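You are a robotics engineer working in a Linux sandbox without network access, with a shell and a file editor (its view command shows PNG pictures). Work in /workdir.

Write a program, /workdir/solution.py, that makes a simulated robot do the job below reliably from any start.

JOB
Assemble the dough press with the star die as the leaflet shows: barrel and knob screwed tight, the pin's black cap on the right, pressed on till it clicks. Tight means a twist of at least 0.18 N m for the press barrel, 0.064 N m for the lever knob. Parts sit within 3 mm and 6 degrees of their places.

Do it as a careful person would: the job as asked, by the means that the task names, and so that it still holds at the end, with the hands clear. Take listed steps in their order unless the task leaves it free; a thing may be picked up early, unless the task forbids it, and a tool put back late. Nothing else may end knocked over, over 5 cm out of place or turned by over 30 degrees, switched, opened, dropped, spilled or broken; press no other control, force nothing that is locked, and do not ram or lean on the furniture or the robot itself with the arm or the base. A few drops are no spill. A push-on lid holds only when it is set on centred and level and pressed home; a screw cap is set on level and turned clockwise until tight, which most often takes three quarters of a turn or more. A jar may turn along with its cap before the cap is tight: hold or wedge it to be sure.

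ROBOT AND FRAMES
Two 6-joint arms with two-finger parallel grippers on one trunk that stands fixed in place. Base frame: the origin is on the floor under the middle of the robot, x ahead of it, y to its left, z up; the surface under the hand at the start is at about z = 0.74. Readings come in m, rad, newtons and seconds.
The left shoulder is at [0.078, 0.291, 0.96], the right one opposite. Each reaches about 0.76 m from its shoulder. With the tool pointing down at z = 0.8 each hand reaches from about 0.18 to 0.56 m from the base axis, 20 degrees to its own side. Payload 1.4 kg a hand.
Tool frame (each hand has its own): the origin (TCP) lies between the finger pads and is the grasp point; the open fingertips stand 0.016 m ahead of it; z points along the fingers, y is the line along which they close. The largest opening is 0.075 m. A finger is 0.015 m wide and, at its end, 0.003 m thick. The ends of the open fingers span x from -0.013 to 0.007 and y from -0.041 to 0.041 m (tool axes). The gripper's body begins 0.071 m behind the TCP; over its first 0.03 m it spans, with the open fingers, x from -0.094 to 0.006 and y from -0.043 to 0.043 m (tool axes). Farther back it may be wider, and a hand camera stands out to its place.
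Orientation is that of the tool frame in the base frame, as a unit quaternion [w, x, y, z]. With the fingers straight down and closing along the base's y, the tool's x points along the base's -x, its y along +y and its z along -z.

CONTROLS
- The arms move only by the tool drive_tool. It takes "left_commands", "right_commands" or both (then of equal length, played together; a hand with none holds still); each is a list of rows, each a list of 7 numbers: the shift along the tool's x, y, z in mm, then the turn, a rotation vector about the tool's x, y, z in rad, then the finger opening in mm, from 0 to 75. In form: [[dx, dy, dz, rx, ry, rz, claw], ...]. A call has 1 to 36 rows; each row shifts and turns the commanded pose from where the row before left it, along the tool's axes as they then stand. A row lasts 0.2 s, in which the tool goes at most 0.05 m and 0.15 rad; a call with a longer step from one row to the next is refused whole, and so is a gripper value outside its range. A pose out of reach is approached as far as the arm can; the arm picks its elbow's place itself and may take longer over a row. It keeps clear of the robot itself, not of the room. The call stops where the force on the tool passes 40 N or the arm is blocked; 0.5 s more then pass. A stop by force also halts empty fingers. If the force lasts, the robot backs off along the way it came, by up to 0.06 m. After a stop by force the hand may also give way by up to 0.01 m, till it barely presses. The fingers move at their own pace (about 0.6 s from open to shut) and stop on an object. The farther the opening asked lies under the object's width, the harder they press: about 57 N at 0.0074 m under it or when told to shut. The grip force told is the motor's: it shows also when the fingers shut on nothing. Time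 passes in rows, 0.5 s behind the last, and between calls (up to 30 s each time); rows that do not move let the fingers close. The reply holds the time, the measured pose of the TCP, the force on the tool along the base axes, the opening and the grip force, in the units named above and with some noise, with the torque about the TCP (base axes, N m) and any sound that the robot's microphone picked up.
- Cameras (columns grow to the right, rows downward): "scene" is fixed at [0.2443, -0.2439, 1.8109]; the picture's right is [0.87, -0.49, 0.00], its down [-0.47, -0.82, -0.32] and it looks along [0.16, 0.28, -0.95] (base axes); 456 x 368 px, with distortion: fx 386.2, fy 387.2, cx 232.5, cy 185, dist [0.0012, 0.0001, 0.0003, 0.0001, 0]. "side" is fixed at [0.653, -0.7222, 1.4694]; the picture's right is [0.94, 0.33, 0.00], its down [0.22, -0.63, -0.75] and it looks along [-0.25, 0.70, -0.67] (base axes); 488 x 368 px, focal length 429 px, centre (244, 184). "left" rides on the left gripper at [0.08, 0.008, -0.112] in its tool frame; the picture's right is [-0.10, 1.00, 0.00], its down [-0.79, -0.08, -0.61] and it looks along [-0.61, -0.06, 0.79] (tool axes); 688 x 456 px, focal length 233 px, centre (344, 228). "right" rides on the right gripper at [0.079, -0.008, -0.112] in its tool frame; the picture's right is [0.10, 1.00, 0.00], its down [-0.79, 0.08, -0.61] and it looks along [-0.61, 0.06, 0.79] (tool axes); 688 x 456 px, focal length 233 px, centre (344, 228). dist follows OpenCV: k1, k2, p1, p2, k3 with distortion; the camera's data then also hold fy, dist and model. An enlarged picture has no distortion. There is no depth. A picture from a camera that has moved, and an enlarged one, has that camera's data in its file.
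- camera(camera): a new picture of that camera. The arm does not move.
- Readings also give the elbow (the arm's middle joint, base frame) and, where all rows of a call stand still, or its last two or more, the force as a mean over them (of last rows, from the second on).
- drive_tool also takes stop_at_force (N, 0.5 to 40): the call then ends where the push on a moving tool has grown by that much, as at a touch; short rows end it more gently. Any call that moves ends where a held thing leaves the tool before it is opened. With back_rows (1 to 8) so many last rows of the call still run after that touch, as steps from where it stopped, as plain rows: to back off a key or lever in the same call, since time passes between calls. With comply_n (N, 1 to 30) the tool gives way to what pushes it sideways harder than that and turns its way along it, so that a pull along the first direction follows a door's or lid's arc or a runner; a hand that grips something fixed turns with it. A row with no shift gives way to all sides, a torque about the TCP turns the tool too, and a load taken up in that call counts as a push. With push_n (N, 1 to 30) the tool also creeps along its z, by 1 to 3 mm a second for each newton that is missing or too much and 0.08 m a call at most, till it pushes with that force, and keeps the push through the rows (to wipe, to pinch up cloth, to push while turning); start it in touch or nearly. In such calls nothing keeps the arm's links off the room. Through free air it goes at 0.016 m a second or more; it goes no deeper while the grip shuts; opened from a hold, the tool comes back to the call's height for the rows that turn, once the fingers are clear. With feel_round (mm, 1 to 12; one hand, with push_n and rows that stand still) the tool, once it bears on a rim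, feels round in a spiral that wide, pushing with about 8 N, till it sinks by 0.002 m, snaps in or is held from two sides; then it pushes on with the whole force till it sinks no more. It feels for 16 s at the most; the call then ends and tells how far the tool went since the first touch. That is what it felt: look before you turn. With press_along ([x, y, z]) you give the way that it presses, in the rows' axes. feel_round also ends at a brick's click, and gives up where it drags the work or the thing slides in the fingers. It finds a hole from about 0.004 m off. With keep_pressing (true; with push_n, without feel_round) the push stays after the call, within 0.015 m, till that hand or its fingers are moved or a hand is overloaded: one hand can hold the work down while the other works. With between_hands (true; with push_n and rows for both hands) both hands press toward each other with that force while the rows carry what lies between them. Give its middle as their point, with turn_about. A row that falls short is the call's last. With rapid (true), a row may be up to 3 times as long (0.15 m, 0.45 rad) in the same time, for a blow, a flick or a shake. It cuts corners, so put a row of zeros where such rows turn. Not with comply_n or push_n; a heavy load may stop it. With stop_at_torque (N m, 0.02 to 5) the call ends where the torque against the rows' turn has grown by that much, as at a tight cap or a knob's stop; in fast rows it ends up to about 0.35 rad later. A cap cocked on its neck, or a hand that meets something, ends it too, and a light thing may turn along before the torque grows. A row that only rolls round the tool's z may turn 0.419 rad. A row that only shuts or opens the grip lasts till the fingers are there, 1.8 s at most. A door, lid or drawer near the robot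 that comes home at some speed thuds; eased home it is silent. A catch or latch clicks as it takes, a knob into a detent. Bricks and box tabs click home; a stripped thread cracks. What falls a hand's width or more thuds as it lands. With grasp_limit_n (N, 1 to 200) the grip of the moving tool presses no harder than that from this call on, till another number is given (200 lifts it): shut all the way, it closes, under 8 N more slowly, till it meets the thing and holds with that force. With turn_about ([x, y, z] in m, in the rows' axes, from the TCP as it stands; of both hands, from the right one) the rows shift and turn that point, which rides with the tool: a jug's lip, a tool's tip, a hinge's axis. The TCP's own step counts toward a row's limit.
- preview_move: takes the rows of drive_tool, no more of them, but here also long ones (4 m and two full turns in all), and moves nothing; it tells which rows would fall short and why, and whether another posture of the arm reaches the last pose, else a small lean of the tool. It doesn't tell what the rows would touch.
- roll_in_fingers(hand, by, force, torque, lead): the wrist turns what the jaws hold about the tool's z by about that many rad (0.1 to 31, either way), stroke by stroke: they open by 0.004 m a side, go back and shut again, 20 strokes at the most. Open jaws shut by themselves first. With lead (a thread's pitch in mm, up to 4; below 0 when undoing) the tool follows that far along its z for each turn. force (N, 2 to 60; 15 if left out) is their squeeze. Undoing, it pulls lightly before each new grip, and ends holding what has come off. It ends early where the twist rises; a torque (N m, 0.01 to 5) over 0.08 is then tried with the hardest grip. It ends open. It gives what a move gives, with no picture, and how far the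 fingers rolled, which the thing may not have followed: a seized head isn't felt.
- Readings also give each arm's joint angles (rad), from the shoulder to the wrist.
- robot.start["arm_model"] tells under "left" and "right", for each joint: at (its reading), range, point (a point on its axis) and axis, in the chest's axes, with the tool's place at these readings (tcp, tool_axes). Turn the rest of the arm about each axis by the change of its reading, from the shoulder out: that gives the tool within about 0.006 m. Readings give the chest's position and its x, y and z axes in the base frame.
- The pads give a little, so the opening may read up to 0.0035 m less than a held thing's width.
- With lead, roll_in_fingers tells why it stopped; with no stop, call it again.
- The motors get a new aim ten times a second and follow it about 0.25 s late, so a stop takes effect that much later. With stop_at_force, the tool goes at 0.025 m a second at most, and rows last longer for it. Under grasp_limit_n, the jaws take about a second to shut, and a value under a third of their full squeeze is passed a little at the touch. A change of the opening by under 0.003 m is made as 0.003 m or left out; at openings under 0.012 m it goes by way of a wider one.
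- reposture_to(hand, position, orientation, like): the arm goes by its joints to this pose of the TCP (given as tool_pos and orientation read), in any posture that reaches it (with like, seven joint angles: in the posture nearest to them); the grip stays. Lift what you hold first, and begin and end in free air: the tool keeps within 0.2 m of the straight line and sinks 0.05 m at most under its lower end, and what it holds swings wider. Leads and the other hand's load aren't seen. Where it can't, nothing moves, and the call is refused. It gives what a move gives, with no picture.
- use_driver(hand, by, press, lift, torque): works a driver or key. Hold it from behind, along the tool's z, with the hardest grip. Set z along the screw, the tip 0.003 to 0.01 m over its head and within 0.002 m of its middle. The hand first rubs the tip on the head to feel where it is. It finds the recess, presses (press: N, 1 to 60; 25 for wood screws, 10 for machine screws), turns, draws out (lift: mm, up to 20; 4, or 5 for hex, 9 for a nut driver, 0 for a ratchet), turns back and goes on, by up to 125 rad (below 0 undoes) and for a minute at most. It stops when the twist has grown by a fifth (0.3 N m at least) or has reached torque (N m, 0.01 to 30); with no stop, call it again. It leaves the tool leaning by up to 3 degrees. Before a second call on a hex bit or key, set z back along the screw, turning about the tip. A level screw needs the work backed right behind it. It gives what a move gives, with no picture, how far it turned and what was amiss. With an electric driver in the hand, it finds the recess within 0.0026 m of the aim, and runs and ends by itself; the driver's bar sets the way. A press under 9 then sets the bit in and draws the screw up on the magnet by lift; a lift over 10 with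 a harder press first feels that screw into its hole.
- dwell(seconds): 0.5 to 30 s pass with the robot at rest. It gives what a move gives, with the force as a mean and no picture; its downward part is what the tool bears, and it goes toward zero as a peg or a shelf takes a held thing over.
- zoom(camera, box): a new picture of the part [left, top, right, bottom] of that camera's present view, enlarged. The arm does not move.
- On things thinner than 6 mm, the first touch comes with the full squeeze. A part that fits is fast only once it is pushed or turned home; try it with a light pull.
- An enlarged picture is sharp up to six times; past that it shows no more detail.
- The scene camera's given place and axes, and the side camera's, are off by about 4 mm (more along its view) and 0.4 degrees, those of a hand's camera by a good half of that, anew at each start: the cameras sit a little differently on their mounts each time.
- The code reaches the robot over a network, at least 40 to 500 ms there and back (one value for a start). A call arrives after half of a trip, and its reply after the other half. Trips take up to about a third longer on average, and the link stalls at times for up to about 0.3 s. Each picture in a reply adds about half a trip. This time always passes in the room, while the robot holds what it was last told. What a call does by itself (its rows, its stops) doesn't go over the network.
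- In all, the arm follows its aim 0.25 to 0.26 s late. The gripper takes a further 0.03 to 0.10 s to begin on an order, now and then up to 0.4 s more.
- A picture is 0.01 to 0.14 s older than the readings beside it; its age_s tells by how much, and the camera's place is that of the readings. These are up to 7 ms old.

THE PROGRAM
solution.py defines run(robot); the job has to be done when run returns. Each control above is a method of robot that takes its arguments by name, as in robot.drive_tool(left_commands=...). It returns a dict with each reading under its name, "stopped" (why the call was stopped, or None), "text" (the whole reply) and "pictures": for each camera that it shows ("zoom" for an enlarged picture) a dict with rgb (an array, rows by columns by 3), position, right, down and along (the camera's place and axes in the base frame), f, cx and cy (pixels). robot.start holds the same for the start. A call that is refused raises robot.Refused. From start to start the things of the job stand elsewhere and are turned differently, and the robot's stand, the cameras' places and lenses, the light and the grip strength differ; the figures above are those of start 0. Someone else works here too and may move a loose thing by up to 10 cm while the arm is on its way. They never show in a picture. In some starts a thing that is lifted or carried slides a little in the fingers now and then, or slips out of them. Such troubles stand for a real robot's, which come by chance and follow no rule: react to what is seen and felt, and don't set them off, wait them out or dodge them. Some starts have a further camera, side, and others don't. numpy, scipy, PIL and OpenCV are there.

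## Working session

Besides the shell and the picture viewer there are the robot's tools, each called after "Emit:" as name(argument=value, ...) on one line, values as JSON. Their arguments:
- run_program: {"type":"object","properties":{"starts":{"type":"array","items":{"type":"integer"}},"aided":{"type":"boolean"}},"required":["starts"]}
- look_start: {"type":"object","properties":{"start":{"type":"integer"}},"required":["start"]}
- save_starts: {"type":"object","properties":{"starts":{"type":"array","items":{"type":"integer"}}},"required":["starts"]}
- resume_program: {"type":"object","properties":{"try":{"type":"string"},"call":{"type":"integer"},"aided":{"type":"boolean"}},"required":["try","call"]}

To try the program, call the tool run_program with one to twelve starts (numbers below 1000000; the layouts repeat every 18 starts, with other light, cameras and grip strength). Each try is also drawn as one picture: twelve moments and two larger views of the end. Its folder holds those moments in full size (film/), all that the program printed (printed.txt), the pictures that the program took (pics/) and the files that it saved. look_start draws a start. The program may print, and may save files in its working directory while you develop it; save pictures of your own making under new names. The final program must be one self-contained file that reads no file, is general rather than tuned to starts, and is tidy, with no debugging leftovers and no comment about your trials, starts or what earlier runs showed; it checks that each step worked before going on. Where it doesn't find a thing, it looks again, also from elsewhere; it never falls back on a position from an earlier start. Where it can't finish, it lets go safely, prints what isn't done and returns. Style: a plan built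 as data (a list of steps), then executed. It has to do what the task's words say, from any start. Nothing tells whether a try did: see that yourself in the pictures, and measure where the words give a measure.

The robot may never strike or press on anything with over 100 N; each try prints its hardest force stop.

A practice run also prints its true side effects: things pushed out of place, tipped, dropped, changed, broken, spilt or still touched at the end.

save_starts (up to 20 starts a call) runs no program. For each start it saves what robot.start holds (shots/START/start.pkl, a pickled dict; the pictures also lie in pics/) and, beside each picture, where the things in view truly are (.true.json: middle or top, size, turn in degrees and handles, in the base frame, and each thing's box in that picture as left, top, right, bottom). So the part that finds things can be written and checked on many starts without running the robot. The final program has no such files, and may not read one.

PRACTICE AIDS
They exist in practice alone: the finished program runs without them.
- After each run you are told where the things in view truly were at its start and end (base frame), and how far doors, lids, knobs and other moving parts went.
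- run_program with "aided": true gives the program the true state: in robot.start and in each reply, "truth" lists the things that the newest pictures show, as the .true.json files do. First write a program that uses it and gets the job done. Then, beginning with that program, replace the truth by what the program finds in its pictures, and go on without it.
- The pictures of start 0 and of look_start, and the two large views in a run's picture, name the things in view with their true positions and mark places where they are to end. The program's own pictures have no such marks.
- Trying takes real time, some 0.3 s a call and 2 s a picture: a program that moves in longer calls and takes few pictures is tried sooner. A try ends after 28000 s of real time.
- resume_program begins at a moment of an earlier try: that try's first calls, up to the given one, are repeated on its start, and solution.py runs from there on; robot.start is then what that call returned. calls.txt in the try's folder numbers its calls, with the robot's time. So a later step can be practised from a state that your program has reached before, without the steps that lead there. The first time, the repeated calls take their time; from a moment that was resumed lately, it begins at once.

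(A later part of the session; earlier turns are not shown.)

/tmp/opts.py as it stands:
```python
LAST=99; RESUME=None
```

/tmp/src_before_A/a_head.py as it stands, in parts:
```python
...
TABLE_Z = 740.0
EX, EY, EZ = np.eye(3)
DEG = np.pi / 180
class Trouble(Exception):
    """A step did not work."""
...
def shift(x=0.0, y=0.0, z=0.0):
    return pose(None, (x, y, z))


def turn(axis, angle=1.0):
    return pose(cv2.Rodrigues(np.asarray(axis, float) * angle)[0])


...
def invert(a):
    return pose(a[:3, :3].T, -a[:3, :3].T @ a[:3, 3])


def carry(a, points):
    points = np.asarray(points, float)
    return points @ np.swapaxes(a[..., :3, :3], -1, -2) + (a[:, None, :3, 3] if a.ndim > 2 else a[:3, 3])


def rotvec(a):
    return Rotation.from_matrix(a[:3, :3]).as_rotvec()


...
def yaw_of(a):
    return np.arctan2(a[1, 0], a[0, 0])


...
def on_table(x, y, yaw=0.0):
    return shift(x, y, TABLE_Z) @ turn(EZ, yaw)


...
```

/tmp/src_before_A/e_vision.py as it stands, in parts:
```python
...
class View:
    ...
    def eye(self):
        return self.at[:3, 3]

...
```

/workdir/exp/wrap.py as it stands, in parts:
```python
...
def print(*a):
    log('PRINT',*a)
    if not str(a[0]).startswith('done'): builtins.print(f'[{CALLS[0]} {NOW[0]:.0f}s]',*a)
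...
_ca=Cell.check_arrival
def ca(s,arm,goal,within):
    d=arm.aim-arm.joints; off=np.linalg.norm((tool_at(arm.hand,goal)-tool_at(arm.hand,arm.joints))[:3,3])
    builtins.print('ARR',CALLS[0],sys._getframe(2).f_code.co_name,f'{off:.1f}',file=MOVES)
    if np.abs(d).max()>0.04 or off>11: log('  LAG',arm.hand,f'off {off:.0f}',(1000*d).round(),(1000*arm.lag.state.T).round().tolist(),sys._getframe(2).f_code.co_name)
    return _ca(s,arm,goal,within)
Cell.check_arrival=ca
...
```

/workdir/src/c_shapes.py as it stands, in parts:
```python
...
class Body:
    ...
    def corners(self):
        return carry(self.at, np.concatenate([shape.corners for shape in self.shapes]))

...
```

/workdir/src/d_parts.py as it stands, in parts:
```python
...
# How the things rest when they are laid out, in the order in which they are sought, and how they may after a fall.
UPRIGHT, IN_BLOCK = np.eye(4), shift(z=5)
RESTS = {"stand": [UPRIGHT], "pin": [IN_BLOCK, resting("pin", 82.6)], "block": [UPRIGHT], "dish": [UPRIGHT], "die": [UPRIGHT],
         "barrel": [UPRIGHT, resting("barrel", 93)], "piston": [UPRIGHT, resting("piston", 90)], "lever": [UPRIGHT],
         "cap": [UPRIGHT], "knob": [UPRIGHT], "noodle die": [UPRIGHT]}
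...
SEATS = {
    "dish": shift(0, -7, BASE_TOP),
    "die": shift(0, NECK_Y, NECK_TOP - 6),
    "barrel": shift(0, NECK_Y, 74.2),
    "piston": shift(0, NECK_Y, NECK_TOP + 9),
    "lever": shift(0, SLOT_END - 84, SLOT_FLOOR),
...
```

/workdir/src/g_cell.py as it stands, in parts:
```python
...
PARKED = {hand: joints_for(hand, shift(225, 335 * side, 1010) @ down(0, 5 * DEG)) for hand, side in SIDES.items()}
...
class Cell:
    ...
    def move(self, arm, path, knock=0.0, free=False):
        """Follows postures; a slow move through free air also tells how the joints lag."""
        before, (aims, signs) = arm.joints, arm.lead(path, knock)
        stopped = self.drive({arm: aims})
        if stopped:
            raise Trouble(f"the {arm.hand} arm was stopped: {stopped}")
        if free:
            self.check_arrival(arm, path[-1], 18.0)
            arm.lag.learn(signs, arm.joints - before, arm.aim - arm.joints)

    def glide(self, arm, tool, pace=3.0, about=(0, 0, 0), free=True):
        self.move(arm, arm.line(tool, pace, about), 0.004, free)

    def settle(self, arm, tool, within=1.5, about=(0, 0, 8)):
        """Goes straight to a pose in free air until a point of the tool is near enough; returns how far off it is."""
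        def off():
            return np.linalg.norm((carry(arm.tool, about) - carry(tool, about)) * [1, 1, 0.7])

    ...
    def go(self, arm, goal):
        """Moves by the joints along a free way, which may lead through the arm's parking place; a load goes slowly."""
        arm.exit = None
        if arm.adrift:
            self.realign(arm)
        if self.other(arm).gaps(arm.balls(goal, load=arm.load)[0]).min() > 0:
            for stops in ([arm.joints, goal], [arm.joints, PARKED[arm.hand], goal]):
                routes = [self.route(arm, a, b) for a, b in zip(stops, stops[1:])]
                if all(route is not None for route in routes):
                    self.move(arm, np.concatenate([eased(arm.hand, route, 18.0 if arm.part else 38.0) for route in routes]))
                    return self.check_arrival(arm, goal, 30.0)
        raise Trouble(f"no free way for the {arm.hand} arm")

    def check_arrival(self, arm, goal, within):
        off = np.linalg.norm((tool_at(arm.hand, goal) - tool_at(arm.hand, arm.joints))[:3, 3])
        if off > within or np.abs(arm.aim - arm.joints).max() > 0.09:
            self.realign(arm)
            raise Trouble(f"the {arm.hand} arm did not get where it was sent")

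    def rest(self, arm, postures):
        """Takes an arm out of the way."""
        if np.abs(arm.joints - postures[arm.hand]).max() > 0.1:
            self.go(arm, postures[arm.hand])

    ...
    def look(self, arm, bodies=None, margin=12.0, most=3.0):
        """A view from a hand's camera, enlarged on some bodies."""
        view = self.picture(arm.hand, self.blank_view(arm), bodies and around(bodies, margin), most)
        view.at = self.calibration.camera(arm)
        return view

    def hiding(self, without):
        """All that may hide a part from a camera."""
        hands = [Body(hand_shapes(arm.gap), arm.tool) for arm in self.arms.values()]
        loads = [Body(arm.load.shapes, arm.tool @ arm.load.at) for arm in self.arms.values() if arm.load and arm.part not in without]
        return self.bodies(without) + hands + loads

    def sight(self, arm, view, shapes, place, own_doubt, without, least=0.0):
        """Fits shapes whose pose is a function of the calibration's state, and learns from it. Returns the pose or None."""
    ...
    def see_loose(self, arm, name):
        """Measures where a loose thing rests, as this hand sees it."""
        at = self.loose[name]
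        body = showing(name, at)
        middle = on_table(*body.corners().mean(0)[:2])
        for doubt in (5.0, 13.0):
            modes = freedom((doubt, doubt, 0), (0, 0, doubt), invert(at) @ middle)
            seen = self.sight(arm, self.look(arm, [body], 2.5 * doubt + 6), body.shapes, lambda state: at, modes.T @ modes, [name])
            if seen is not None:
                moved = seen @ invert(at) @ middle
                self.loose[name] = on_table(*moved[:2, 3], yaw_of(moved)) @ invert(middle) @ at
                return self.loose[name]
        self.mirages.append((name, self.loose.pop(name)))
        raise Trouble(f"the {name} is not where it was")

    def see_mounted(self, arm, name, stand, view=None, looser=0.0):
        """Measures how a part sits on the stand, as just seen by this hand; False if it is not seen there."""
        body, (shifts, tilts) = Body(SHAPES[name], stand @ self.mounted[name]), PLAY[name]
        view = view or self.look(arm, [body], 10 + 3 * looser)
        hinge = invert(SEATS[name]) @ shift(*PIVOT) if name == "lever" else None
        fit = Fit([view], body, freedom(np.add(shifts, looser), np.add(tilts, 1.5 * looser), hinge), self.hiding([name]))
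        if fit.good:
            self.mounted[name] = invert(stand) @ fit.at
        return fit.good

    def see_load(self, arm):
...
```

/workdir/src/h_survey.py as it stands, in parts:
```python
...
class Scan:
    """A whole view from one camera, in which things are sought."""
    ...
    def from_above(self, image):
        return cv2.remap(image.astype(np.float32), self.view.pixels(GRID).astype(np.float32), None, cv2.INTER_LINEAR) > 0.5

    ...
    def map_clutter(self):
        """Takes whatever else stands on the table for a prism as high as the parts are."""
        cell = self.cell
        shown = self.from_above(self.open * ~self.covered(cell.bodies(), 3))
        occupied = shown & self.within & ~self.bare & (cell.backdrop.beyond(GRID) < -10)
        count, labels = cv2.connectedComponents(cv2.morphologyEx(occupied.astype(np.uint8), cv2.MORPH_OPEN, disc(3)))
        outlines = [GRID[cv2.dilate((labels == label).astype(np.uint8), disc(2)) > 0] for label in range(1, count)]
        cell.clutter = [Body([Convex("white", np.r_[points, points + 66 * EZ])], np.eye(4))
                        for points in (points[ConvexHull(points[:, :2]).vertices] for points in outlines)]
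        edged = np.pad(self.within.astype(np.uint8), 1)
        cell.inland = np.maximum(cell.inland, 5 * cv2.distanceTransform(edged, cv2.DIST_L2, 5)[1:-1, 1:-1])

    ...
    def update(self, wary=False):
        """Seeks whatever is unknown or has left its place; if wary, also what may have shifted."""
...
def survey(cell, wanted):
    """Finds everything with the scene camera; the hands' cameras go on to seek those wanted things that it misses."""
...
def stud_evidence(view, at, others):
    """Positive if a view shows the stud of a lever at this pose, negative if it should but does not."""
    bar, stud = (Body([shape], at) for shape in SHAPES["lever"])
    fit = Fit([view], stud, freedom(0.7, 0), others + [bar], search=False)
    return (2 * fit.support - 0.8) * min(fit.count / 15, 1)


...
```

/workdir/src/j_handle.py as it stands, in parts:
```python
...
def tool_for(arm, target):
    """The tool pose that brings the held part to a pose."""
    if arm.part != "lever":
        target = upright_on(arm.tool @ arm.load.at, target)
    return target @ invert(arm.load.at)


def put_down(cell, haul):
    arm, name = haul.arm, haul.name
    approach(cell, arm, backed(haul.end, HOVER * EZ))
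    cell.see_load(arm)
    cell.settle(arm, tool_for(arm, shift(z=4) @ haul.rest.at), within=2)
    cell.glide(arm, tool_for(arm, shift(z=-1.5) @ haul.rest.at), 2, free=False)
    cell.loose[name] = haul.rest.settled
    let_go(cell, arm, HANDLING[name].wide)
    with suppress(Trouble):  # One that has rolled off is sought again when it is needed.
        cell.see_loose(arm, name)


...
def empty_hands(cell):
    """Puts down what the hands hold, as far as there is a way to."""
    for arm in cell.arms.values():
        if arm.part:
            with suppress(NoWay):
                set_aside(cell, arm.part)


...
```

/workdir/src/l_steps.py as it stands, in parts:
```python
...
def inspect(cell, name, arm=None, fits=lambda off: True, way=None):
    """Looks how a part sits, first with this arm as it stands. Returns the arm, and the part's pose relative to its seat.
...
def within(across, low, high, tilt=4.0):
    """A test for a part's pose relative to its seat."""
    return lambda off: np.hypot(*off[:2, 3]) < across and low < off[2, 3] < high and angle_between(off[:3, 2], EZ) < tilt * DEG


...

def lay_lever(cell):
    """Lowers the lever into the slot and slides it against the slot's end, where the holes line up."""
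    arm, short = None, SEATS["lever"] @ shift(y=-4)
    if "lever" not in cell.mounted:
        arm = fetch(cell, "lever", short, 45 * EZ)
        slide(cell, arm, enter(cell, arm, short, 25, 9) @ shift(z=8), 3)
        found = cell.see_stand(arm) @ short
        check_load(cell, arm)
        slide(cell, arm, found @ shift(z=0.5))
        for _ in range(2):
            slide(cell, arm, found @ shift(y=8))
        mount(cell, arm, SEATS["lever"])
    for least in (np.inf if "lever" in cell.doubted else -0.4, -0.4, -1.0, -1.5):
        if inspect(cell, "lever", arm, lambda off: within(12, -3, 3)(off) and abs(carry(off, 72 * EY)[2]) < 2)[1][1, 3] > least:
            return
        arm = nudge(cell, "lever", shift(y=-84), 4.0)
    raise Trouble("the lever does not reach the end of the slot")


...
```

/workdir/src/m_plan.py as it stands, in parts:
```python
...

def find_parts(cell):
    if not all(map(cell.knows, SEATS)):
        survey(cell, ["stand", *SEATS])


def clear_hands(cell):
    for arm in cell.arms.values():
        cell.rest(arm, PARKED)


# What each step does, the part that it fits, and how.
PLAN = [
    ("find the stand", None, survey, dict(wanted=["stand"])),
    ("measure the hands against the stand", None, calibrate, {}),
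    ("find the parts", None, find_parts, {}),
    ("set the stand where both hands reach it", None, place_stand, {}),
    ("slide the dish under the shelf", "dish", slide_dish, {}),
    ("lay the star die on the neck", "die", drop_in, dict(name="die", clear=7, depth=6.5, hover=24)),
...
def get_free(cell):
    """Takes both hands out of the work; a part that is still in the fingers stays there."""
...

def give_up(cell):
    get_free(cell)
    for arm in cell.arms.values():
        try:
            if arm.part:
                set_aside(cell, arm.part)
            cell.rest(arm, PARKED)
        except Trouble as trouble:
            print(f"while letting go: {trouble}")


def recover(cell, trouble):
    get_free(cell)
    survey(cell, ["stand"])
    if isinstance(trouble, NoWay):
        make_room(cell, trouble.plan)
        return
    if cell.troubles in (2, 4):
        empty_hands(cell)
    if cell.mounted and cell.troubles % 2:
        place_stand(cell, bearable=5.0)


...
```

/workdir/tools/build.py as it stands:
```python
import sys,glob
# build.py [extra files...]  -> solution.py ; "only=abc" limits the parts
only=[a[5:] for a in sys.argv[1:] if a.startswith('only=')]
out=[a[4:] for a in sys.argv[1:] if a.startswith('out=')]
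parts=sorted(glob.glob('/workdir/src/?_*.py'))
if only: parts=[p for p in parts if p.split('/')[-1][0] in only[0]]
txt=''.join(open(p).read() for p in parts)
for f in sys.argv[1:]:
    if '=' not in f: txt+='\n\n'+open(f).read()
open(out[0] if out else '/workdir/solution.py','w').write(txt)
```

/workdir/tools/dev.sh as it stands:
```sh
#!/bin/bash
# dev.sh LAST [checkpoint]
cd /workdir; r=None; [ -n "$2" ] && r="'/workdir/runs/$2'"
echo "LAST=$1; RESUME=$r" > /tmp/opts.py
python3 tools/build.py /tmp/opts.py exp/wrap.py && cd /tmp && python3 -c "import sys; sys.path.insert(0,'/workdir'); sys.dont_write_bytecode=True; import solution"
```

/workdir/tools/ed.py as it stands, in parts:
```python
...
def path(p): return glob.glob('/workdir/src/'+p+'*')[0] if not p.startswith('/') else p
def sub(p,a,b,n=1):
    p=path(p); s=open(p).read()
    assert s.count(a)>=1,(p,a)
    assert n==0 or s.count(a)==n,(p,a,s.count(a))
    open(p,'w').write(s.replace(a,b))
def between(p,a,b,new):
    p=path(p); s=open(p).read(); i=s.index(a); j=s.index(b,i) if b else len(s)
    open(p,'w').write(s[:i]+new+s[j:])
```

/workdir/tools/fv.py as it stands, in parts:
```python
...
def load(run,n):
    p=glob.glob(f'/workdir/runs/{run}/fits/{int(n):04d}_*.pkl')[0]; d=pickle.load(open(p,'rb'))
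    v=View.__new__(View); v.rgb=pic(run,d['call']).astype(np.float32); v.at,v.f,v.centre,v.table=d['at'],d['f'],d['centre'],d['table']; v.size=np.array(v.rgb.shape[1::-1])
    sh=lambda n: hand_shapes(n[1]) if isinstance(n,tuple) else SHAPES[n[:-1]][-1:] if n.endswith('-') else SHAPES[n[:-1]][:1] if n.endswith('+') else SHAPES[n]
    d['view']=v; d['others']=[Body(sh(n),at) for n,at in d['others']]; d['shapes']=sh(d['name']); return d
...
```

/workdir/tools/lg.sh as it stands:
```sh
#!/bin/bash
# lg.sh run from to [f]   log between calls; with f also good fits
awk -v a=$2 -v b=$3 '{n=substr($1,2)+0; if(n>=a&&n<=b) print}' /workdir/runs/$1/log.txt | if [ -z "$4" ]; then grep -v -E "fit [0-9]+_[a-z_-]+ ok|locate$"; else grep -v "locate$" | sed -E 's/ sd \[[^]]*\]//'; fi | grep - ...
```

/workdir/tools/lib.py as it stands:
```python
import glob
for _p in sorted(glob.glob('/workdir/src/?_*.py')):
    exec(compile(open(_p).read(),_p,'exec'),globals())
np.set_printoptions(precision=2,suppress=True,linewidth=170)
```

View /workdir/runs/039_start8/film.png

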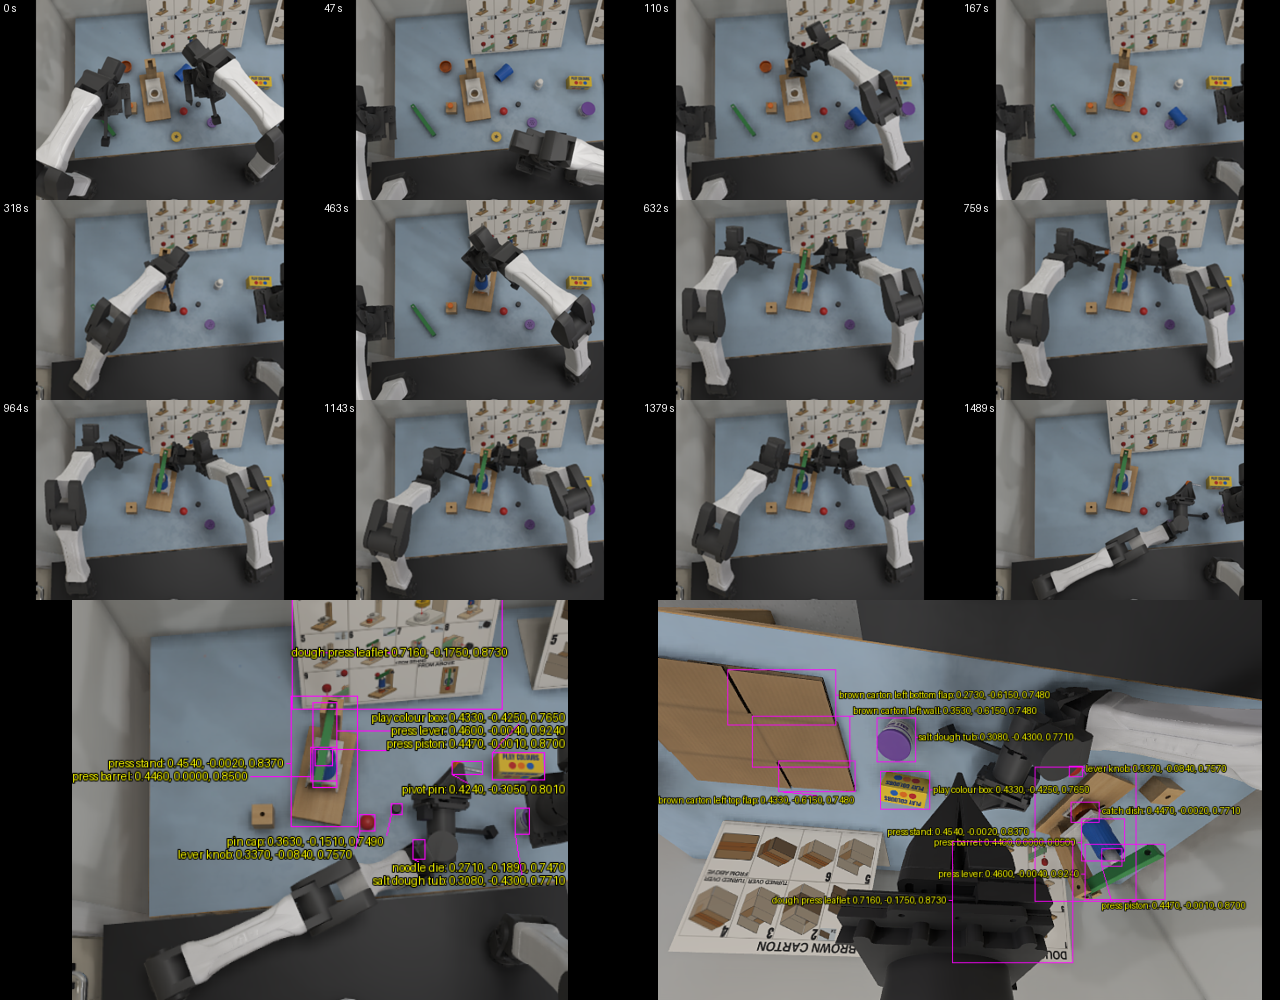

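```bash
cd /workdir; cat > /tmp/e1.py <<'E'
import sys; sys.path.insert(0,'/workdir/tools'); from ed import *
sub('g_cell','self.check_arrival(arm, path[-1], 18.0)','self.check_arrival(arm, path[-1])')
sub('g_cell','self.check_arrival(arm, goal, 30.0)','self.check_arrival(arm, goal)')
sub('g_cell','def check_arrival(self, arm, goal, within):','def check_arrival(self, arm, goal):')
sub('g_cell','if off > within or','if off > 16 or')
sub('g_cell','''            seen = self.sight(arm, self.look(arm, [body], 2.5 * doubt + 6), body.shapes, lambda state: at, modes.T @ modes, [name])
            if seen is not None:
                moved = seen @ invert(at) @ middle
                self.loose[name] = on_table(*moved[:2, 3], yaw_of(moved)) @ invert(middle) @ at
''','''            view = self.look(arm, [body], 2.5 * doubt + 6)
            seen = self.sight(arm, view, body.shapes, lambda state: at, modes.T @ modes, [name])
            if seen is not None:
                moved = seen @ invert(at) @ middle
                self.loose[name] = on_table(*moved[:2, 3], yaw_of(moved)) @ invert(middle) @ at
                if self.is_reversed(name, view, seen):
                    self.loose[name] = self.loose[name] @ REVERSED
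                    raise Trouble("the lever lies the other way round")
''')
sub('g_cell','''            self.mounted[name] = invert(stand) @ fit.at
        return fit.good
''','''            self.mounted[name] = invert(stand) @ (fit.at @ REVERSED if self.is_reversed(name, view, fit.at) else fit.at)
        return fit.good

    def is_reversed(self, name, view, at):
        """Whether a view shows the stud of the unpinned lever at the other end than its pose has it."""
        if name != "lever" or "pin" in self.mounted:
            return False
        own, other = (stud_evidence(view, end, self.hiding([name])) for end in (at, at @ REVERSED))
        return other > max(own + 0.7, 0.15)
''')
sub('d_parts','UPRIGHT, IN_BLOCK = np.eye(4), shift(z=5)','UPRIGHT, REVERSED, IN_BLOCK = np.eye(4), turn(EZ, np.pi), shift(z=5)')
sub('l_steps','''        if inspect(cell, "lever", arm, lambda off: within(12, -3, 3)(off) and abs(carry(off, 72 * EY)[2]) < 2)[1][1, 3] > least:
''','''        if inspect(cell, "lever", arm, lies_in_slot)[1][1, 3] > least:
''')
sub('l_steps','''def lay_lever(cell):''','''def lies_in_slot(off):
    return within(12, -3, 3)(off) and off[1, 1] > 0.99 and abs(carry(off, 72 * EY)[2]) < 2


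def lay_lever(cell):''')
sub('h_survey','edged = np.pad(self.within.astype(np.uint8), 1)','edged = np.pad((self.within & self.from_above(self.open)).astype(np.uint8), 1)')
sub('m_plan','''def find_parts(cell):
    if not all(map(cell.knows, SEATS)):
        survey(cell, ["stand", *SEATS])


def clear_hands(cell):
    for arm in cell.arms.values():
        cell.rest(arm, PARKED)
''','''def clear_hands(cell):
    for arm in cell.arms.values():
        cell.rest(arm, PARKED)


def find_parts(cell):
    if not all(map(cell.knows, RESTS)):
        clear_hands(cell)
        Scan(cell).update()
    if not all(map(cell.knows, SEATS)):
        survey(cell, ["stand", *SEATS])
''')
between('m_plan','def give_up(cell):','def recover(','''def give_up(cell):
    for cell.troubles in range(3):
        try:
            get_free(cell)
            empty_hands(cell)
            return clear_hands(cell)
        except (Trouble, cell.robot.Refused) as trouble:
            print(f"while letting go: {trouble}")


''')
sub('j_handle','''    cell.settle(arm, tool_for(arm, shift(z=4) @ haul.rest.at), within=2)
    cell.glide(arm, tool_for(arm, shift(z=-1.5) @ haul.rest.at), 2, free=False)
''','''    tool = tool_for(arm, haul.rest.at)
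    if np.linalg.norm(rotvec(invert(haul.end) @ tool)) > 20 * DEG:  # The part has turned farther than the hand has room to.
        tool = shift(z=max(TABLE_Z - carry(haul.end, arm.load.corners())[:, 2].min(), 0)) @ haul.end
    cell.settle(arm, shift(z=4) @ tool, within=2)
    cell.glide(arm, shift(z=-1.5) @ tool, 2, free=False)
''')
E
python3 /tmp/e1.py; sed -i 's/def ca(s,arm,goal,within)/def ca(s,arm,goal)/; s/_ca(s,arm,goal,within)/_ca(s,arm,goal)/' exp/wrap.py; cat tools/ed.py; sed -n '/^def give_up/,/^def undone/p' src/m_plan.py; cat src/c_shapes.py | sed -n '/^class Body/,$p'; tools/lg.sh 039_start2 1 420 | grep -E "STEP|plan_haul|TRUE|TROUBLE" | cut -c1-130 | head -60
```

```text
import sys,glob
def path(p): return glob.glob('/workdir/src/'+p+'*')[0] if not p.startswith('/') else p
def sub(p,a,b,n=1):
    p=path(p); s=open(p).read()
    assert s.count(a)>=1,(p,a)
    assert n==0 or s.count(a)==n,(p,a,s.count(a))
    open(p,'w').write(s.replace(a,b))
def between(p,a,b,new):
    p=path(p); s=open(p).read(); i=s.index(a); j=s.index(b,i) if b else len(s)
    open(p,'w').write(s[:i]+new+s[j:])
def give_up(cell):
    for cell.troubles in range(3):
        try:
            get_free(cell)
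            empty_hands(cell)
            return clear_hands(cell)
        except (Trouble, cell.robot.Refused) as trouble:
            print(f"while letting go: {trouble}")


def recover(cell, trouble):
    get_free(cell)
    survey(cell, ["stand"])
    if isinstance(trouble, NoWay):
        make_room(cell, trouble.plan)
        return
    if cell.troubles in (2, 4):
        empty_hands(cell)
    if cell.mounted and cell.troubles % 2:
        place_stand(cell, bearable=5.0)


def undone(cell, step):
class Body:
    """Shapes at a pose."""

    def __init__(self, shapes, at):
        self.shapes, self.at = shapes, at

    def corners(self):
        return carry(self.at, np.concatenate([shape.corners for shape in self.shapes]))

    def balls(self):
        return carry_balls(self.at, np.concatenate([shape.balls() for shape in self.shapes]))

    def gaps(self, balls):
        """The free space between each ball and the body, as far as it is small."""
        points, out = carry(invert(self.at), balls[:, :3]), np.full(len(balls), ROOMY)
        for shape in self.shapes:
            reach = balls[:, 3:] + ROOMY
            near = np.flatnonzero(((points > shape.corners.min(0) - reach) & (points < shape.corners.max(0) + reach)).all(1))
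            if len(near):
                out[near] = np.minimum(out[near], shape.distance(points[near]) - balls[near, 3])
        return out


def carry_balls(at, balls):
    centres = carry(at, balls[:, :3])
    return np.concatenate([centres, np.broadcast_to(balls[:, 3:], centres.shape[:-1] + (1,))], -1)
[21 10s] STEP 1 measure the hands against the stand cpu 2
[33 54s] STEP 2 find the parts cpu 4
[33 54s] STEP 3 set the stand where both hands reach it cpu 4
[46 84s] STEP 4 slide the dish under the shelf cpu 7
[47 84s] plan_haul dish .. -> <dish left hold 9 mark 0.69 rest None> 
[76 141s] TRUE-MOVE catch dish 50 mm to [488. 25. 771.] tilt 0
[77 144s] TRUE-MOVE catch dish 9 mm to [497. 22. 771.] tilt 0
[81 148s] STEP 5 lay the star die on the neck cpu 9
[82 148s] plan_haul die .. -> <die left hold 5 mark 0.77 rest None> 
[116 212s] STEP 6 set the barrel on the neck cpu 11
[117 212s] plan_haul barrel .. -> <barrel right hold 2 mark 0.49 rest (array([397., 210., 768.]), 93)> 
[135 262s] TRUE-MOVE press barrel 7 mm to [378. 178. 766.] tilt 93
[136 264s] TRUE-MOVE press barrel 6 mm to [373. 181. 766.] tilt 93
[139 264s] plan_haul barrel .. -> <barrel left hold 11 mark 0.61 rest None> 
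[171 332s] STEP 7 screw the barrel tight cpu 17
[242 496s] STEP 8 put the piston in the barrel cpu 20
[243 496s] plan_haul piston .. -> <piston right hold 4 mark 0.75 rest None> 
[275 558s] STEP 9 lay the lever in the slot cpu 21
[276 558s] plan_haul lever .. -> <lever left hold 2 mark 0.56 rest (array([410., 210., 740.]), 0)> 
[286 584s] TRUE-MOVE press lever 4 mm to [469. 245. 757.] tilt 0
[297 610s] TRUE-MOVE press lever 4 mm to [416. 207. 756.] tilt 0
[300 612s] plan_haul lever .. -> <lever left hold 38 mark 0.74 rest None> 
[355 715s] STEP 10 push the pin in from the left cpu 29
[356 715s] plan_haul pin .. -> <pin left hold 9 mark 0.62 rest None> 
[408 814s] STEP 11 press the cap on from the right till it clicks cpu 32
[409 814s] plan_haul cap .. -> <cap right hold 5 mark 0.64 rest None> 
[410 820s] TRUE-MOVE pin cap 60 mm to [477. -112. 749.] tilt 0
[412 820s] TROUBLE the cap is not where it was see_loose<close_on<pick<fetch<press_cap
[420 837s] STEP 11 press the cap on from the right till it clicks cpu 34
```

```bash
cd /workdir; python3 tools/build.py; tools/py fake.py -q 8 2>&1 | tail -5; tools/dev.sh 99
```

```text
LAYOUT 8 cpu 26s move 611s stand [ 460.   -0. -105.] carries 1 rests 2
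```

Emit:
run_program(starts=[8,37,42,47], aided=true)

```text
start 8: the program ran to its end; ended at 1192 s after 719 calls; force stops 0; side effects: none; picture: runs/040_start8/film.png
truly, at the start (base frame, m): press stand middle [0.415, 0.034, 0.837], turned -86.0 degrees; catch dish middle [0.565, 0.154, 0.751], turned -156.0 degrees; star die middle [0.231, -0.042, 0.747], turned -17.0 degrees; press piston middle [0.439, -0.247, 0.777], turned 77.0 degrees; press lever middle [0.329, 0.262, 0.756], turned 123.0 degrees; pivot pin middle [0.367, 0.137, 0.78], turned 86.0 degrees; press barrel middle [0.507, -0.102, 0.766], turned 127.0 degrees; pin cap middle [0.363, -0.151, 0.749], turned -131.0 degrees; lever knob middle [0.337, -0.084, 0.757], turned -167.0 degrees; pin block middle [0.367, 0.137, 0.762], turned -94.0 degrees; noodle die middle [0.278, -0.2, 0.747], turned 90.0 degrees; salt dough tub middle [0.308, -0.43, 0.771], turned -78.0 degrees; door lever middle [0.039, 0.472, 1.021], turned to -0.0 degrees (shut 0.0, open 40.0); play colour box middle [0.433, -0.425, 0.765], turned -97.0 degrees; dough press leaflet middle [0.716, -0.175, 0.873], turned -90.0 degrees
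truly, at the end (base frame, m): press stand middle [0.464, 0.006, 0.837], turned -101.0 degrees; catch dish middle [0.458, 0.007, 0.771], turned -153.0 degrees; star die middle [0.457, 0.007, 0.825], turned 79.0 degrees; press piston middle [0.457, 0.008, 0.87], turned 92.0 degrees; press lever middle [0.47, 0.004, 0.924], turned -101.0 degrees; pivot pin middle [0.541, -0.007, 0.919], turned 170.0 degrees; press barrel middle [0.457, 0.007, 0.85], turned -155.0 degrees; pin cap middle [0.535, -0.039, 0.919], turned 170.0 degrees; lever knob middle [0.401, 0.017, 0.947], turned -103.0 degrees; door lever middle [0.039, 0.472, 1.021], turned to -0.0 degrees (shut 0.0, open 40.0); salt dough tub middle [0.308, -0.43, 0.771], turned -78.0 degrees; noodle die middle [0.278, -0.2, 0.747], turned 90.0 degrees; play colour box middle [0.433, -0.425, 0.765], turned -97.0 degrees; pin block middle [0.368, 0.137, 0.762], turned -94.0 degrees; brown carton left bottom flap middle [0.273, -0.615, 0.748], turned to 0.0 degrees (shut 90.0, open 0.0); brown carton left wall middle [0.353, -0.615, 0.748], turned to 2.0 degrees (shut 90.0, open 0.0)
truly, parts that move: door lever turns from 0 (shut) to 40 (open) degrees: -0 at the start, -0 to -0 on the way, -0 at the end; brown carton left bottom flap turns from 90 (shut) to 0 (open) degrees: 0 at the start, 0 to 0 on the way, 0 at the end; brown carton left wall turns from 90 (shut) to 0 (open) degrees: 2 at the start, 2 to 2 on the way, 2 at the end; brown carton front bottom flap turns from 90 (shut) to 0 (open) degrees: 0 at the start, 0 to 0 on the way, 0 at the end; brown carton left top flap turns from 90 (shut) to 0 (open) degrees: 0 at the start, 0 to 0 on the way, 0 at the end
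[283 472s] trouble with 'lay the lever in the slot': the lever lies the other way round
end 719 1192s cpu 53

start 37: the program ran to its end; ended at 1246 s after 715 calls; force stops 0; side effects: none; picture: runs/040_start37/film.png
truly, at the start (base frame, m): press stand middle [0.475, 0.034, 0.837], turned 99.0 degrees; catch dish middle [0.369, 0.203, 0.751], turned -66.0 degrees; star die middle [0.374, -0.11, 0.747], turned -88.0 degrees; press piston middle [0.279, -0.129, 0.777], turned -38.0 degrees; press lever middle [0.538, 0.266, 0.756], turned 66.0 degrees; pivot pin middle [0.526, 0.178, 0.78], turned 108.0 degrees; press barrel middle [0.596, -0.103, 0.766], turned -134.0 degrees; pin cap middle [0.547, -0.211, 0.749], turned 101.0 degrees; lever knob middle [0.437, -0.109, 0.757], turned -138.0 degrees; noodle die middle [0.328, -0.2, 0.747], turned 90.0 degrees; salt dough tub middle [0.358, -0.43, 0.771], turned -78.0 degrees; pin block middle [0.526, 0.178, 0.762], turned -72.0 degrees; play colour box middle [0.483, -0.425, 0.765], turned -97.0 degrees; door lever middle [0.088, 0.472, 1.021], turned to -0.0 degrees (shut 0.0, open 40.0)
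truly, at the end (base frame, m): press stand middle [0.471, 0.043, 0.837], turned -105.0 degrees; catch dish middle [0.465, 0.043, 0.771], turned -58.0 degrees; star die middle [0.464, 0.045, 0.825], turned -73.0 degrees; press piston middle [0.464, 0.045, 0.87], turned -11.0 degrees; press lever middle [0.475, 0.042, 0.924], turned -106.0 degrees; pivot pin middle [0.546, 0.024, 0.919], turned 164.0 degrees; press barrel middle [0.464, 0.045, 0.85], turned 106.0 degrees; pin cap middle [0.537, -0.007, 0.919], turned 162.0 degrees; lever knob middle [0.408, 0.061, 0.947], turned -65.0 degrees; door lever middle [0.088, 0.472, 1.021], turned to -0.0 degrees (shut 0.0, open 40.0); salt dough tub middle [0.358, -0.43, 0.771], turned -78.0 degrees; noodle die middle [0.328, -0.2, 0.747], turned 90.0 degrees; play colour box middle [0.483, -0.425, 0.765], turned -97.0 degrees; brown carton left bottom flap middle [0.323, -0.615, 0.748], turned to 0.0 degrees (shut 90.0, open 0.0); pin block middle [0.525, 0.178, 0.762], turned -72.0 degrees; brown carton front bottom flap middle [0.319, -0.645, 0.742], turned to 0.0 degrees (shut 90.0, open 0.0)
truly, parts that move: door lever turns from 0 (shut) to 40 (open) degrees: -0 at the start, -0 to -0 on the way, -0 at the end; door turns from 0 (shut) to 100 (open) degrees: 0 at the start, 0 to 0 on the way, 0 at the end; brown carton left bottom flap turns from 90 (shut) to 0 (open) degrees: 0 at the start, 0 to 0 on the way, 0 at the end; brown carton front bottom flap turns from 90 (shut) to 0 (open) degrees: 0 at the start, 0 to 0 on the way, 0 at the end; brown carton left wall turns from 90 (shut) to 0 (open) degrees: 2 at the start, 2 to 2 on the way, 2 at the end; brown carton left top flap turns from 90 (shut) to 0 (open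) degrees: 0 at the start, 0 to 0 on the way, 0 at the end
[24 20s] trouble with 'measure the hands against the stand': the stand is not where it was
end 715 1246s cpu 60

start 42: the program ran to its end; ended at 1516 s after 908 calls; force stops 0; side effects: none; picture: runs/040_start42/film.png
truly, at the start (base frame, m): press stand middle [0.607, 0.071, 0.837], turned -8.0 degrees; catch dish middle [0.379, 0.309, 0.751], turned -139.0 degrees; star die middle [0.426, 0.034, 0.747], turned -83.0 degrees; press piston middle [0.455, -0.087, 0.777], turned -39.0 degrees; press lever middle [0.534, 0.272, 0.756], turned -60.0 degrees; pivot pin middle [0.443, 0.152, 0.78], turned 107.0 degrees; press barrel middle [0.587, -0.157, 0.766], turned -179.0 degrees; pin cap middle [0.444, -0.229, 0.749], turned 132.0 degrees; lever knob middle [0.454, -0.175, 0.757], turned 73.0 degrees; salt dough tub middle [0.408, -0.43, 0.771], turned -78.0 degrees; pin block middle [0.443, 0.152, 0.762], turned -73.0 degrees; brown carton left bottom flap middle [0.373, -0.615, 0.748], turned to 0.0 degrees (shut 90.0, open 0.0); brown carton front bottom flap middle [0.369, -0.645, 0.742], turned to 0.0 degrees (shut 90.0, open 0.0); door lever middle [0.139, 0.472, 1.021], turned to -0.0 degrees (shut 0.0, open 40.0); brown carton left wall middle [0.453, -0.615, 0.748], turned to 2.0 degrees (shut 90.0, open 0.0); play colour box middle [0.533, -0.425, 0.765], turned -97.0 degrees
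truly, at the end (base frame, m): press stand middle [0.48, 0.01, 0.837], turned -103.0 degrees; catch dish middle [0.474, 0.009, 0.771], turned -154.0 degrees; star die middle [0.473, 0.011, 0.825], turned -81.0 degrees; press piston middle [0.472, 0.012, 0.87], turned -40.0 degrees; press lever middle [0.485, 0.009, 0.924], turned -103.0 degrees; pivot pin middle [0.556, -0.005, 0.919], turned 167.0 degrees; press barrel middle [0.472, 0.011, 0.85], turned 143.0 degrees; pin cap middle [0.549, -0.036, 0.919], turned -13.0 degrees; lever knob middle [0.417, 0.024, 0.947], turned 135.0 degrees; door lever middle [0.139, 0.472, 1.021], turned to -0.0 degrees (shut 0.0, open 40.0); salt dough tub middle [0.408, -0.43, 0.771], turned -78.0 degrees; noodle die middle [0.378, -0.2, 0.747], turned 90.0 degrees; pin block middle [0.443, 0.152, 0.762], turned -73.0 degrees; door middle [-0.15, 0.472, 0.999], turned to 0.0 degrees (shut 0.0, open 100.0); play colour box middle [0.533, -0.425, 0.765], turned -97.0 degrees; brown carton left bottom flap middle [0.373, -0.615, 0.748], turned to 0.0 degrees (shut 90.0, open 0.0)
truly, parts that move: brown carton left bottom flap turns from 90 (shut) to 0 (open) degrees: 0 at the start, 0 to 0 on the way, 0 at the end; brown carton front bottom flap turns from 90 (shut) to 0 (open) degrees: 0 at the start, 0 to 0 on the way, 0 at the end; door lever turns from 0 (shut) to 40 (open) degrees: -0 at the start, -0 to -0 on the way, -0 at the end; brown carton left wall turns from 90 (shut) to 0 (open) degrees: 2 at the start, 2 to 2 on the way, 2 at the end; door turns from 0 (shut) to 100 (open) degrees: 0 at the start, 0 to 0 on the way, 0 at the end
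[303 496s] trouble with 'lay the lever in the slot': the stand is not where it was
[337 551s] trouble with 'lay the lever in the slot': the lever is not seen in the fingers
[383 637s] trouble with 'lay the lever in the slot': the left arm was stopped: stopped in row 5 (left hand): the held thing left the tool; the commanded pose is now the measured one
end 908 1516s cpu 86

start 47: the program ran to its end; ended at 1238 s after 814 calls; force stops 0; side effects: none; picture: runs/040_start47/film.png
truly, at the start (base frame, m): press stand middle [0.511, 0.023, 0.837], turned -84.0 degrees; catch dish middle [0.385, 0.173, 0.751], turned -62.0 degrees; star die middle [0.34, -0.063, 0.747], turned -60.0 degrees; press piston middle [0.564, -0.326, 0.777], turned 24.0 degrees; press lever middle [0.451, 0.299, 0.756], turned -49.0 degrees; pivot pin middle [0.484, 0.159, 0.78], turned 94.0 degrees; press barrel middle [0.591, -0.108, 0.766], turned 88.0 degrees; pin cap middle [0.418, -0.129, 0.749], turned 172.0 degrees; lever knob middle [0.506, -0.11, 0.757], turned -57.0 degrees; salt dough tub middle [0.408, -0.43, 0.771], turned -78.0 degrees; pin block middle [0.484, 0.159, 0.762], turned -86.0 degrees; brown carton left bottom flap middle [0.373, -0.615, 0.748], turned to 0.0 degrees (shut 90.0, open 0.0); brown carton front bottom flap middle [0.369, -0.645, 0.742], turned to 0.0 degrees (shut 90.0, open 0.0); brown carton left wall middle [0.453, -0.615, 0.748], turned to 2.0 degrees (shut 90.0, open 0.0); play colour box middle [0.533, -0.425, 0.765], turned -97.0 degrees; brown carton middle [0.453, -0.645, 0.742], turned -90.0 degrees
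truly, at the end (base frame, m): press stand middle [0.454, 0.034, 0.837], turned -105.0 degrees; catch dish middle [0.448, 0.036, 0.771], turned -52.0 degrees; star die middle [0.446, 0.036, 0.825], turned -30.0 degrees; press piston middle [0.447, 0.036, 0.87], turned 80.0 degrees; press lever middle [0.458, 0.033, 0.924], turned -105.0 degrees; pivot pin middle [0.529, 0.016, 0.919], turned 165.0 degrees; press barrel middle [0.446, 0.036, 0.85], turned -103.0 degrees; pin cap middle [0.52, -0.015, 0.919], turned 165.0 degrees; lever knob middle [0.39, 0.051, 0.947], turned 47.0 degrees; door lever middle [0.139, 0.472, 1.021], turned to -0.0 degrees (shut 0.0, open 40.0); salt dough tub middle [0.408, -0.43, 0.771], turned -78.0 degrees; noodle die middle [0.378, -0.2, 0.747], turned 90.0 degrees; pin block middle [0.483, 0.159, 0.762], turned -86.0 degrees; door middle [-0.15, 0.472, 0.999], turned to 0.0 degrees (shut 0.0, open 100.0); play colour box middle [0.533, -0.425, 0.765], turned -97.0 degrees; brown carton left bottom flap middle [0.373, -0.615, 0.748], turned to 0.0 degrees (shut 90.0, open 0.0)
truly, parts that move: brown carton left bottom flap turns from 90 (shut) to 0 (open) degrees: 0 at the start, 0 to 0 on the way, 0 at the end; brown carton front bottom flap turns from 90 (shut) to 0 (open) degrees: 0 at the start, 0 to 0 on the way, 0 at the end; brown carton left wall turns from 90 (shut) to 0 (open) degrees: 2 at the start, 2 to 2 on the way, 2 at the end; door lever turns from 0 (shut) to 40 (open) degrees: -0 at the start, -0 to -0 on the way, -0 at the end; door turns from 0 (shut) to 100 (open) degrees: 0 at the start, 0 to 0 on the way, 0 at the end; brown carton left top flap turns from 90 (shut) to 0 (open) degrees: 0 at the start,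 0 to 0 on the way, 0 at the end; brown carton front top flap turns from 90 (shut) to 0 (open) degrees: 0 at the start, 0 to 0 on the way, 0 at the end
[286 414s] trouble with 'lay the lever in the slot': the left arm was stopped: stopped in row 5 (left hand): the held thing left the tool; the commanded pose is now the measured one
[345 530s] trouble with 'lay the lever in the slot': the right arm did not get where it was sent
[402 630s] trouble with 'push the pin in from the left': no way to hold the post
end 814 1238s cpu 72
```

```bash
cd /workdir; tools/lg.sh 040_start42 285 400 | grep -v -E "stud_evidence|rate_poses" | head -60; echo; tools/lg.sh 040_start47 265 410 | grep -v -E "stud_evidence|rate_poses" | head -70
```

```text
[288 475s] fit 0103_lever BAD sup 0.29 cov 0.53 n 467 f 636 moved [-1.3 -3.5 -1.5 -1.4 -0.9 1.7] sd [0.1 0.4 0.9 0.6 0.2 0.1] see_load
[289 475s] fit 0104_lever BAD sup 0.28 cov 0.47 n 374 f 512 moved [-1.2 -4.3 -2.5 -4.3 0.2 1.4] sd [0.2 0.5 1.3 0.9 0.3 0.2] see_load
[290 475s] pick <lever left hold 38 mark 0.72 rest None> 
[292 485s] TRUE-MOVE press stand 5 mm to [479. 6. 839.] tilt 3
[292 485s] TRUE-MOVE star die 5 mm to [471. 8. 828.] tilt 3
[292 485s] TRUE-MOVE press piston 7 mm to [470. 6. 872.] tilt 3
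[292 485s] TRUE-MOVE press barrel 5 mm to [471. 7. 852.] tilt 3
[292 485s] LAG left off 13 [-14. 8. -16. -5. -31. 9.] [[0.0, -1.0, -2.0, 0.0, 0.0, -0.0], [3.0, 14.0, 6.0, 9.0, 4.0, 4.0]] travel
[297 488s] LAG left off 13 [-16. -21. 1. -33. -21. 9.] [[0.0, -1.0, -2.0, 0.0, 0.0, -0.0], [3.0, 14.0, 6.0, 9.0, 4.0, 4.0]] settle
[298 491s] TRUE-MOVE press stand 8 mm to [477. -1. 842.] tilt 7
[298 491s] TRUE-MOVE star die 7 mm to [470. 1. 830.] tilt 7
[298 491s] TRUE-MOVE press piston 9 mm to [468. -3. 875.] tilt 7
[298 491s] TRUE-MOVE press barrel 8 mm to [469. -1. 854.] tilt 7
[302 496s] fit 0110_stand BAD sup 0.41 cov 0.63 n 231 f 472 moved [3.3 -0.1 0.9 0. 0. 0.1] sd [0.1 0.7 0.5 0.3 0.1 0.2] sight
[303 496s] TROUBLE the stand is not where it was see_stand<align<line_up<enter<lay_lever
[303 496s] PRINT trouble with 'lay the lever in the slot': the stand is not where it was
[305 499s] TRUE-MOVE press stand 5 mm to [478. 1. 841.] tilt 6
[305 499s] TRUE-MOVE press piston 5 mm to [469. -1. 875.] tilt 6
[305 499s] TRUE-MOVE press barrel 4 mm to [470. 1. 854.] tilt 6
[307 506s] TRUE-MOVE press stand 10 mm to [480. 10. 837.] tilt 0
[307 506s] TRUE-MOVE catch dish 5 mm to [473. 10. 771.] tilt 0
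[307 506s] TRUE-MOVE star die 9 mm to [472. 11. 826.] tilt 0
[307 506s] TRUE-MOVE press piston 14 mm to [472. 12. 870.] tilt 0
[307 506s] TRUE-MOVE press barrel 12 mm to [472. 12. 850.] tilt 0
[310 510s] survey .. 
[311 510s] STEP 9 lay the lever in the slot cpu 29
[311 510s] plan_haul lever .. -> <lever left hold 38 mark 0.51 rest (array([410., 270., 740.]), 0)> 
[321 536s] TRUE-MOVE press lever 7 mm to [416. 262. 756.] tilt 0
[323 537s] put_down <lever left hold 38 mark 0.51 rest (array([410., 270., 740.]), 0)> 
[324 537s] plan_haul lever .. -> <lever left hold 38 mark 0.69 rest None> 
[335 551s] fit 0125_lever BAD sup 0.09 cov 0.37 n 533 f 612 moved [1. 0.5 1.4 0.6 0. -0.3] sd [0.3 1.1 0.8 0.6 0.5 0.2] see_load
[336 551s] fit 0126_lever BAD sup 0.08 cov 0.29 n 368 f 490 moved [-0.3 -0.7 -1.2 1.2 -0.1 -0.1] sd [0.4 2.1 1.3 0.9 0.6 0.3] see_load
[337 551s] fit 0127_lever BAD sup 0.08 cov 0.31 n 241 f 316 moved [-0.4 -0.2 -5.8 0.9 -0. -0.] sd [0.6 3.4 1.9 1.3 0.7 0.4] see_load
[337 551s] TROUBLE the lever is not seen in the fingers check_load<pick<fetch<lay_lever
[337 551s] PRINT trouble with 'lay the lever in the slot': the lever is not seen in the fingers
[338 553s] STOP drive_tool stopped in row 1 (left hand): the held thing left the tool; the commanded pose is now the measured one
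[342 562s] survey .. 
[342 562s] plan_haul lever -> <lever left hold 38 mark 0.59 rest (array([410., 270., 740.]), 0)> 
[344 569s] fit 0128_lever BAD sup 0.07 cov 0.30 n 313 f 611 moved [1.8 -0.1 0.5 0.2 -0. 0.3] sd [0.5 1.3 1.5 1.2 0.5 0.4] see_load
[345 569s] fit 0129_lever BAD sup 0.05 cov 0.30 n 258 f 487 moved [-0.3 2.4 -0.5 0.8 0.1 0.] sd [0.7 2.1 2.6 2.2 0.6 0.5] see_load
[346 569s] fit 0130_lever BAD sup 0.06 cov 0.29 n 168 f 316 moved [0.2 0.9 0. 0.7 -0. 0.] sd [0.8 4.2 4.4 3.9 0.7 0.6] see_load
[355 583s] fit 0131_lever BAD sup 0.02 cov 0.21 n 334 f 473 moved [0.7 0.1 -0. 0. -0. -1.6] sd [0.5 1.1 0.7 0.2 0.2 0.5] sight
[356 583s] fit 0132_lever BAD sup 0.04 cov 0.23 n 320 f 401 moved [-12.5 2.5 -0. 0. -0. 10.9] sd [0.4 1.2 0.7 0.2 0.2 0.6] sight
[356 583s] TROUBLE the lever is not where it was see_loose<put_down<set_aside<empty_hands<recover
[356 583s] put_down <lever left hold 38 mark 0.59 rest (array([410., 270., 740.]), 0)> 
[356 583s] STEP 9 lay the lever in the slot cpu 37
[369 612s] examine lever 
[369 612s] plan_haul lever .. -> <lever left hold 84 mark 0.27 rest (array([382., -116., 748.]), 90)> 
[383 637s] STOP drive_tool stopped in row 5 (left hand): the held thing left the tool; the commanded pose is now the measured one
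[383 637s] TROUBLE the left arm was stopped: stopped in row 5 (left hand): the held thing left the tool; the commanded pose is now the measured one move<pick<fetch<lay_lever
[383 637s] PRINT trouble with 'lay the lever in the slot': the left arm was stopped: stopped in row 5 (left hand): the held thing left the tool; the commanded pose is now the measured one
[390 648s] survey .. 
[391 648s] STEP 9 lay the lever in the slot cpu 44
[398 660s] LAG right off 2 [8. -15. -5. 6. -13. 44.] [[1.0, -8.0, -16.0, 8.0, -4.0, 5.0], [4.0, 11.0, 11.0, 5.0, 6.0, 7.0]] travel

[269 393s] slide right off [0.8 0.4 -1.1]
[269 393s] enter right 51 8 -> [450.6 36.5 833.6 0.1 0.3 -104.8] 
[270 396s] slide right 3.00 off [-0.2 -1. -0.3]
[270 396s] bottom right -2 -> .. 
[275 400s] inspect piston right .. -> (right, [0.2 0.7 0.1 -0.4 -0.2 -0.]) 
[275 400s] true stand [454. 35. -104.] believed [456.97 35.9 -104.75] barrel [0.7 -7. 110.] piston [0.7 -7. 130.]
[275 400s] STEP 9 lay the lever in the slot cpu 23
[276 400s] plan_haul lever .. -> <lever left hold 38 mark 0.74 rest None> 
[286 414s] STOP drive_tool stopped in row 5 (left hand): the held thing left the tool; the commanded pose is now the measured one
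[286 414s] TROUBLE the left arm was stopped: stopped in row 5 (left hand): the held thing left the tool; the commanded pose is now the measured one move<pick<fetch<lay_lever
[286 414s] PRINT trouble with 'lay the lever in the slot': the left arm was stopped: stopped in row 5 (left hand): the held thing left the tool; the commanded pose is now the measured one
[294 426s] survey .. 
[295 426s] STEP 9 lay the lever in the slot cpu 25
[306 452s] examine lever 
[306 452s] plan_haul lever .. -> <lever left hold 80 mark 0.17 rest (array([421., 270., 748.]), 90)> 
[315 468s] pick <lever left hold 80 mark 0.17 rest (array([421., 270., 748.]), 90)> 
[324 482s] put_down <lever left hold 80 mark 0.17 rest (array([421., 270., 748.]), 90)> 
[334 501s] examine lever 
[334 501s] plan_haul lever .. -> <lever right hold 71 mark 0.21 rest (array([410., 270., 740.]), 0)> 
[342 518s] pick <lever right hold 71 mark 0.21 rest (array([410., 270., 740.]), 0)> 
[344 530s] LAG right off 20 [1. -43. -13. -2. -6. -2.] [[2.0, -11.0, -5.0, 5.0, -1.0, -1.0], [3.0, 11.0, 6.0, 3.0, 8.0, 5.0]] travel
[345 530s] TROUBLE the right arm did not get where it was sent check_arrival<ca<go<travel<approach<put_down<fetch<lay_lever
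[345 530s] PRINT trouble with 'lay the lever in the slot': the right arm did not get where it was sent
[351 548s] survey .. 
[351 548s] plan_haul lever -> <lever right hold 71 mark 0.47 rest (array([410., 270., 740.]), 0)> 
[362 574s] put_down <lever right hold 71 mark 0.47 rest (array([410., 270., 740.]), 0)> 
[362 574s] STEP 9 lay the lever in the slot cpu 44
[372 595s] examine lever 
[372 595s] plan_haul lever .. -> <lever left hold 38 mark 0.71 rest None> 
[380 604s] pick <lever left hold 38 mark 0.71 rest None> 
[391 620s] slide left off [-1.2 71.4 -1.1]
[391 620s] enter left 25 9 -> [458.7 36.2 908.3 -0.1 -0. -104.8] 
[392 621s] slide left 3 off [-0.1 70.8 -1.2]
[395 623s] slide left off [-0.1 71.1 -1.2]
[396 625s] slide left off [-1.7 69.7 -0.5]
[397 627s] slide left off [-0.5 69.4 -0.]
[402 630s] inspect lever left .. -> (left, [0.3 0.1 -0.4 0.3 0.1 -0.]) 
[402 630s] true stand [454. 34. -104.] believed [456.67 36.72 -104.93] piston [-0.2 -7.3 130.] lever [-0.5 6.1 184.]
[402 630s] STEP 10 push the pin in from the left cpu 47
[402 630s] TROUBLE no way to hold the post best_stance<post_stance<insert_pin
[402 630s] PRINT trouble with 'push the pin in from the left': no way to hold the post
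[407 639s] survey .. 
[408 639s] plan_haul knob -> <knob right hold 1 mark 0.61 rest (array([410., -285., 740.]), 0)> 
```

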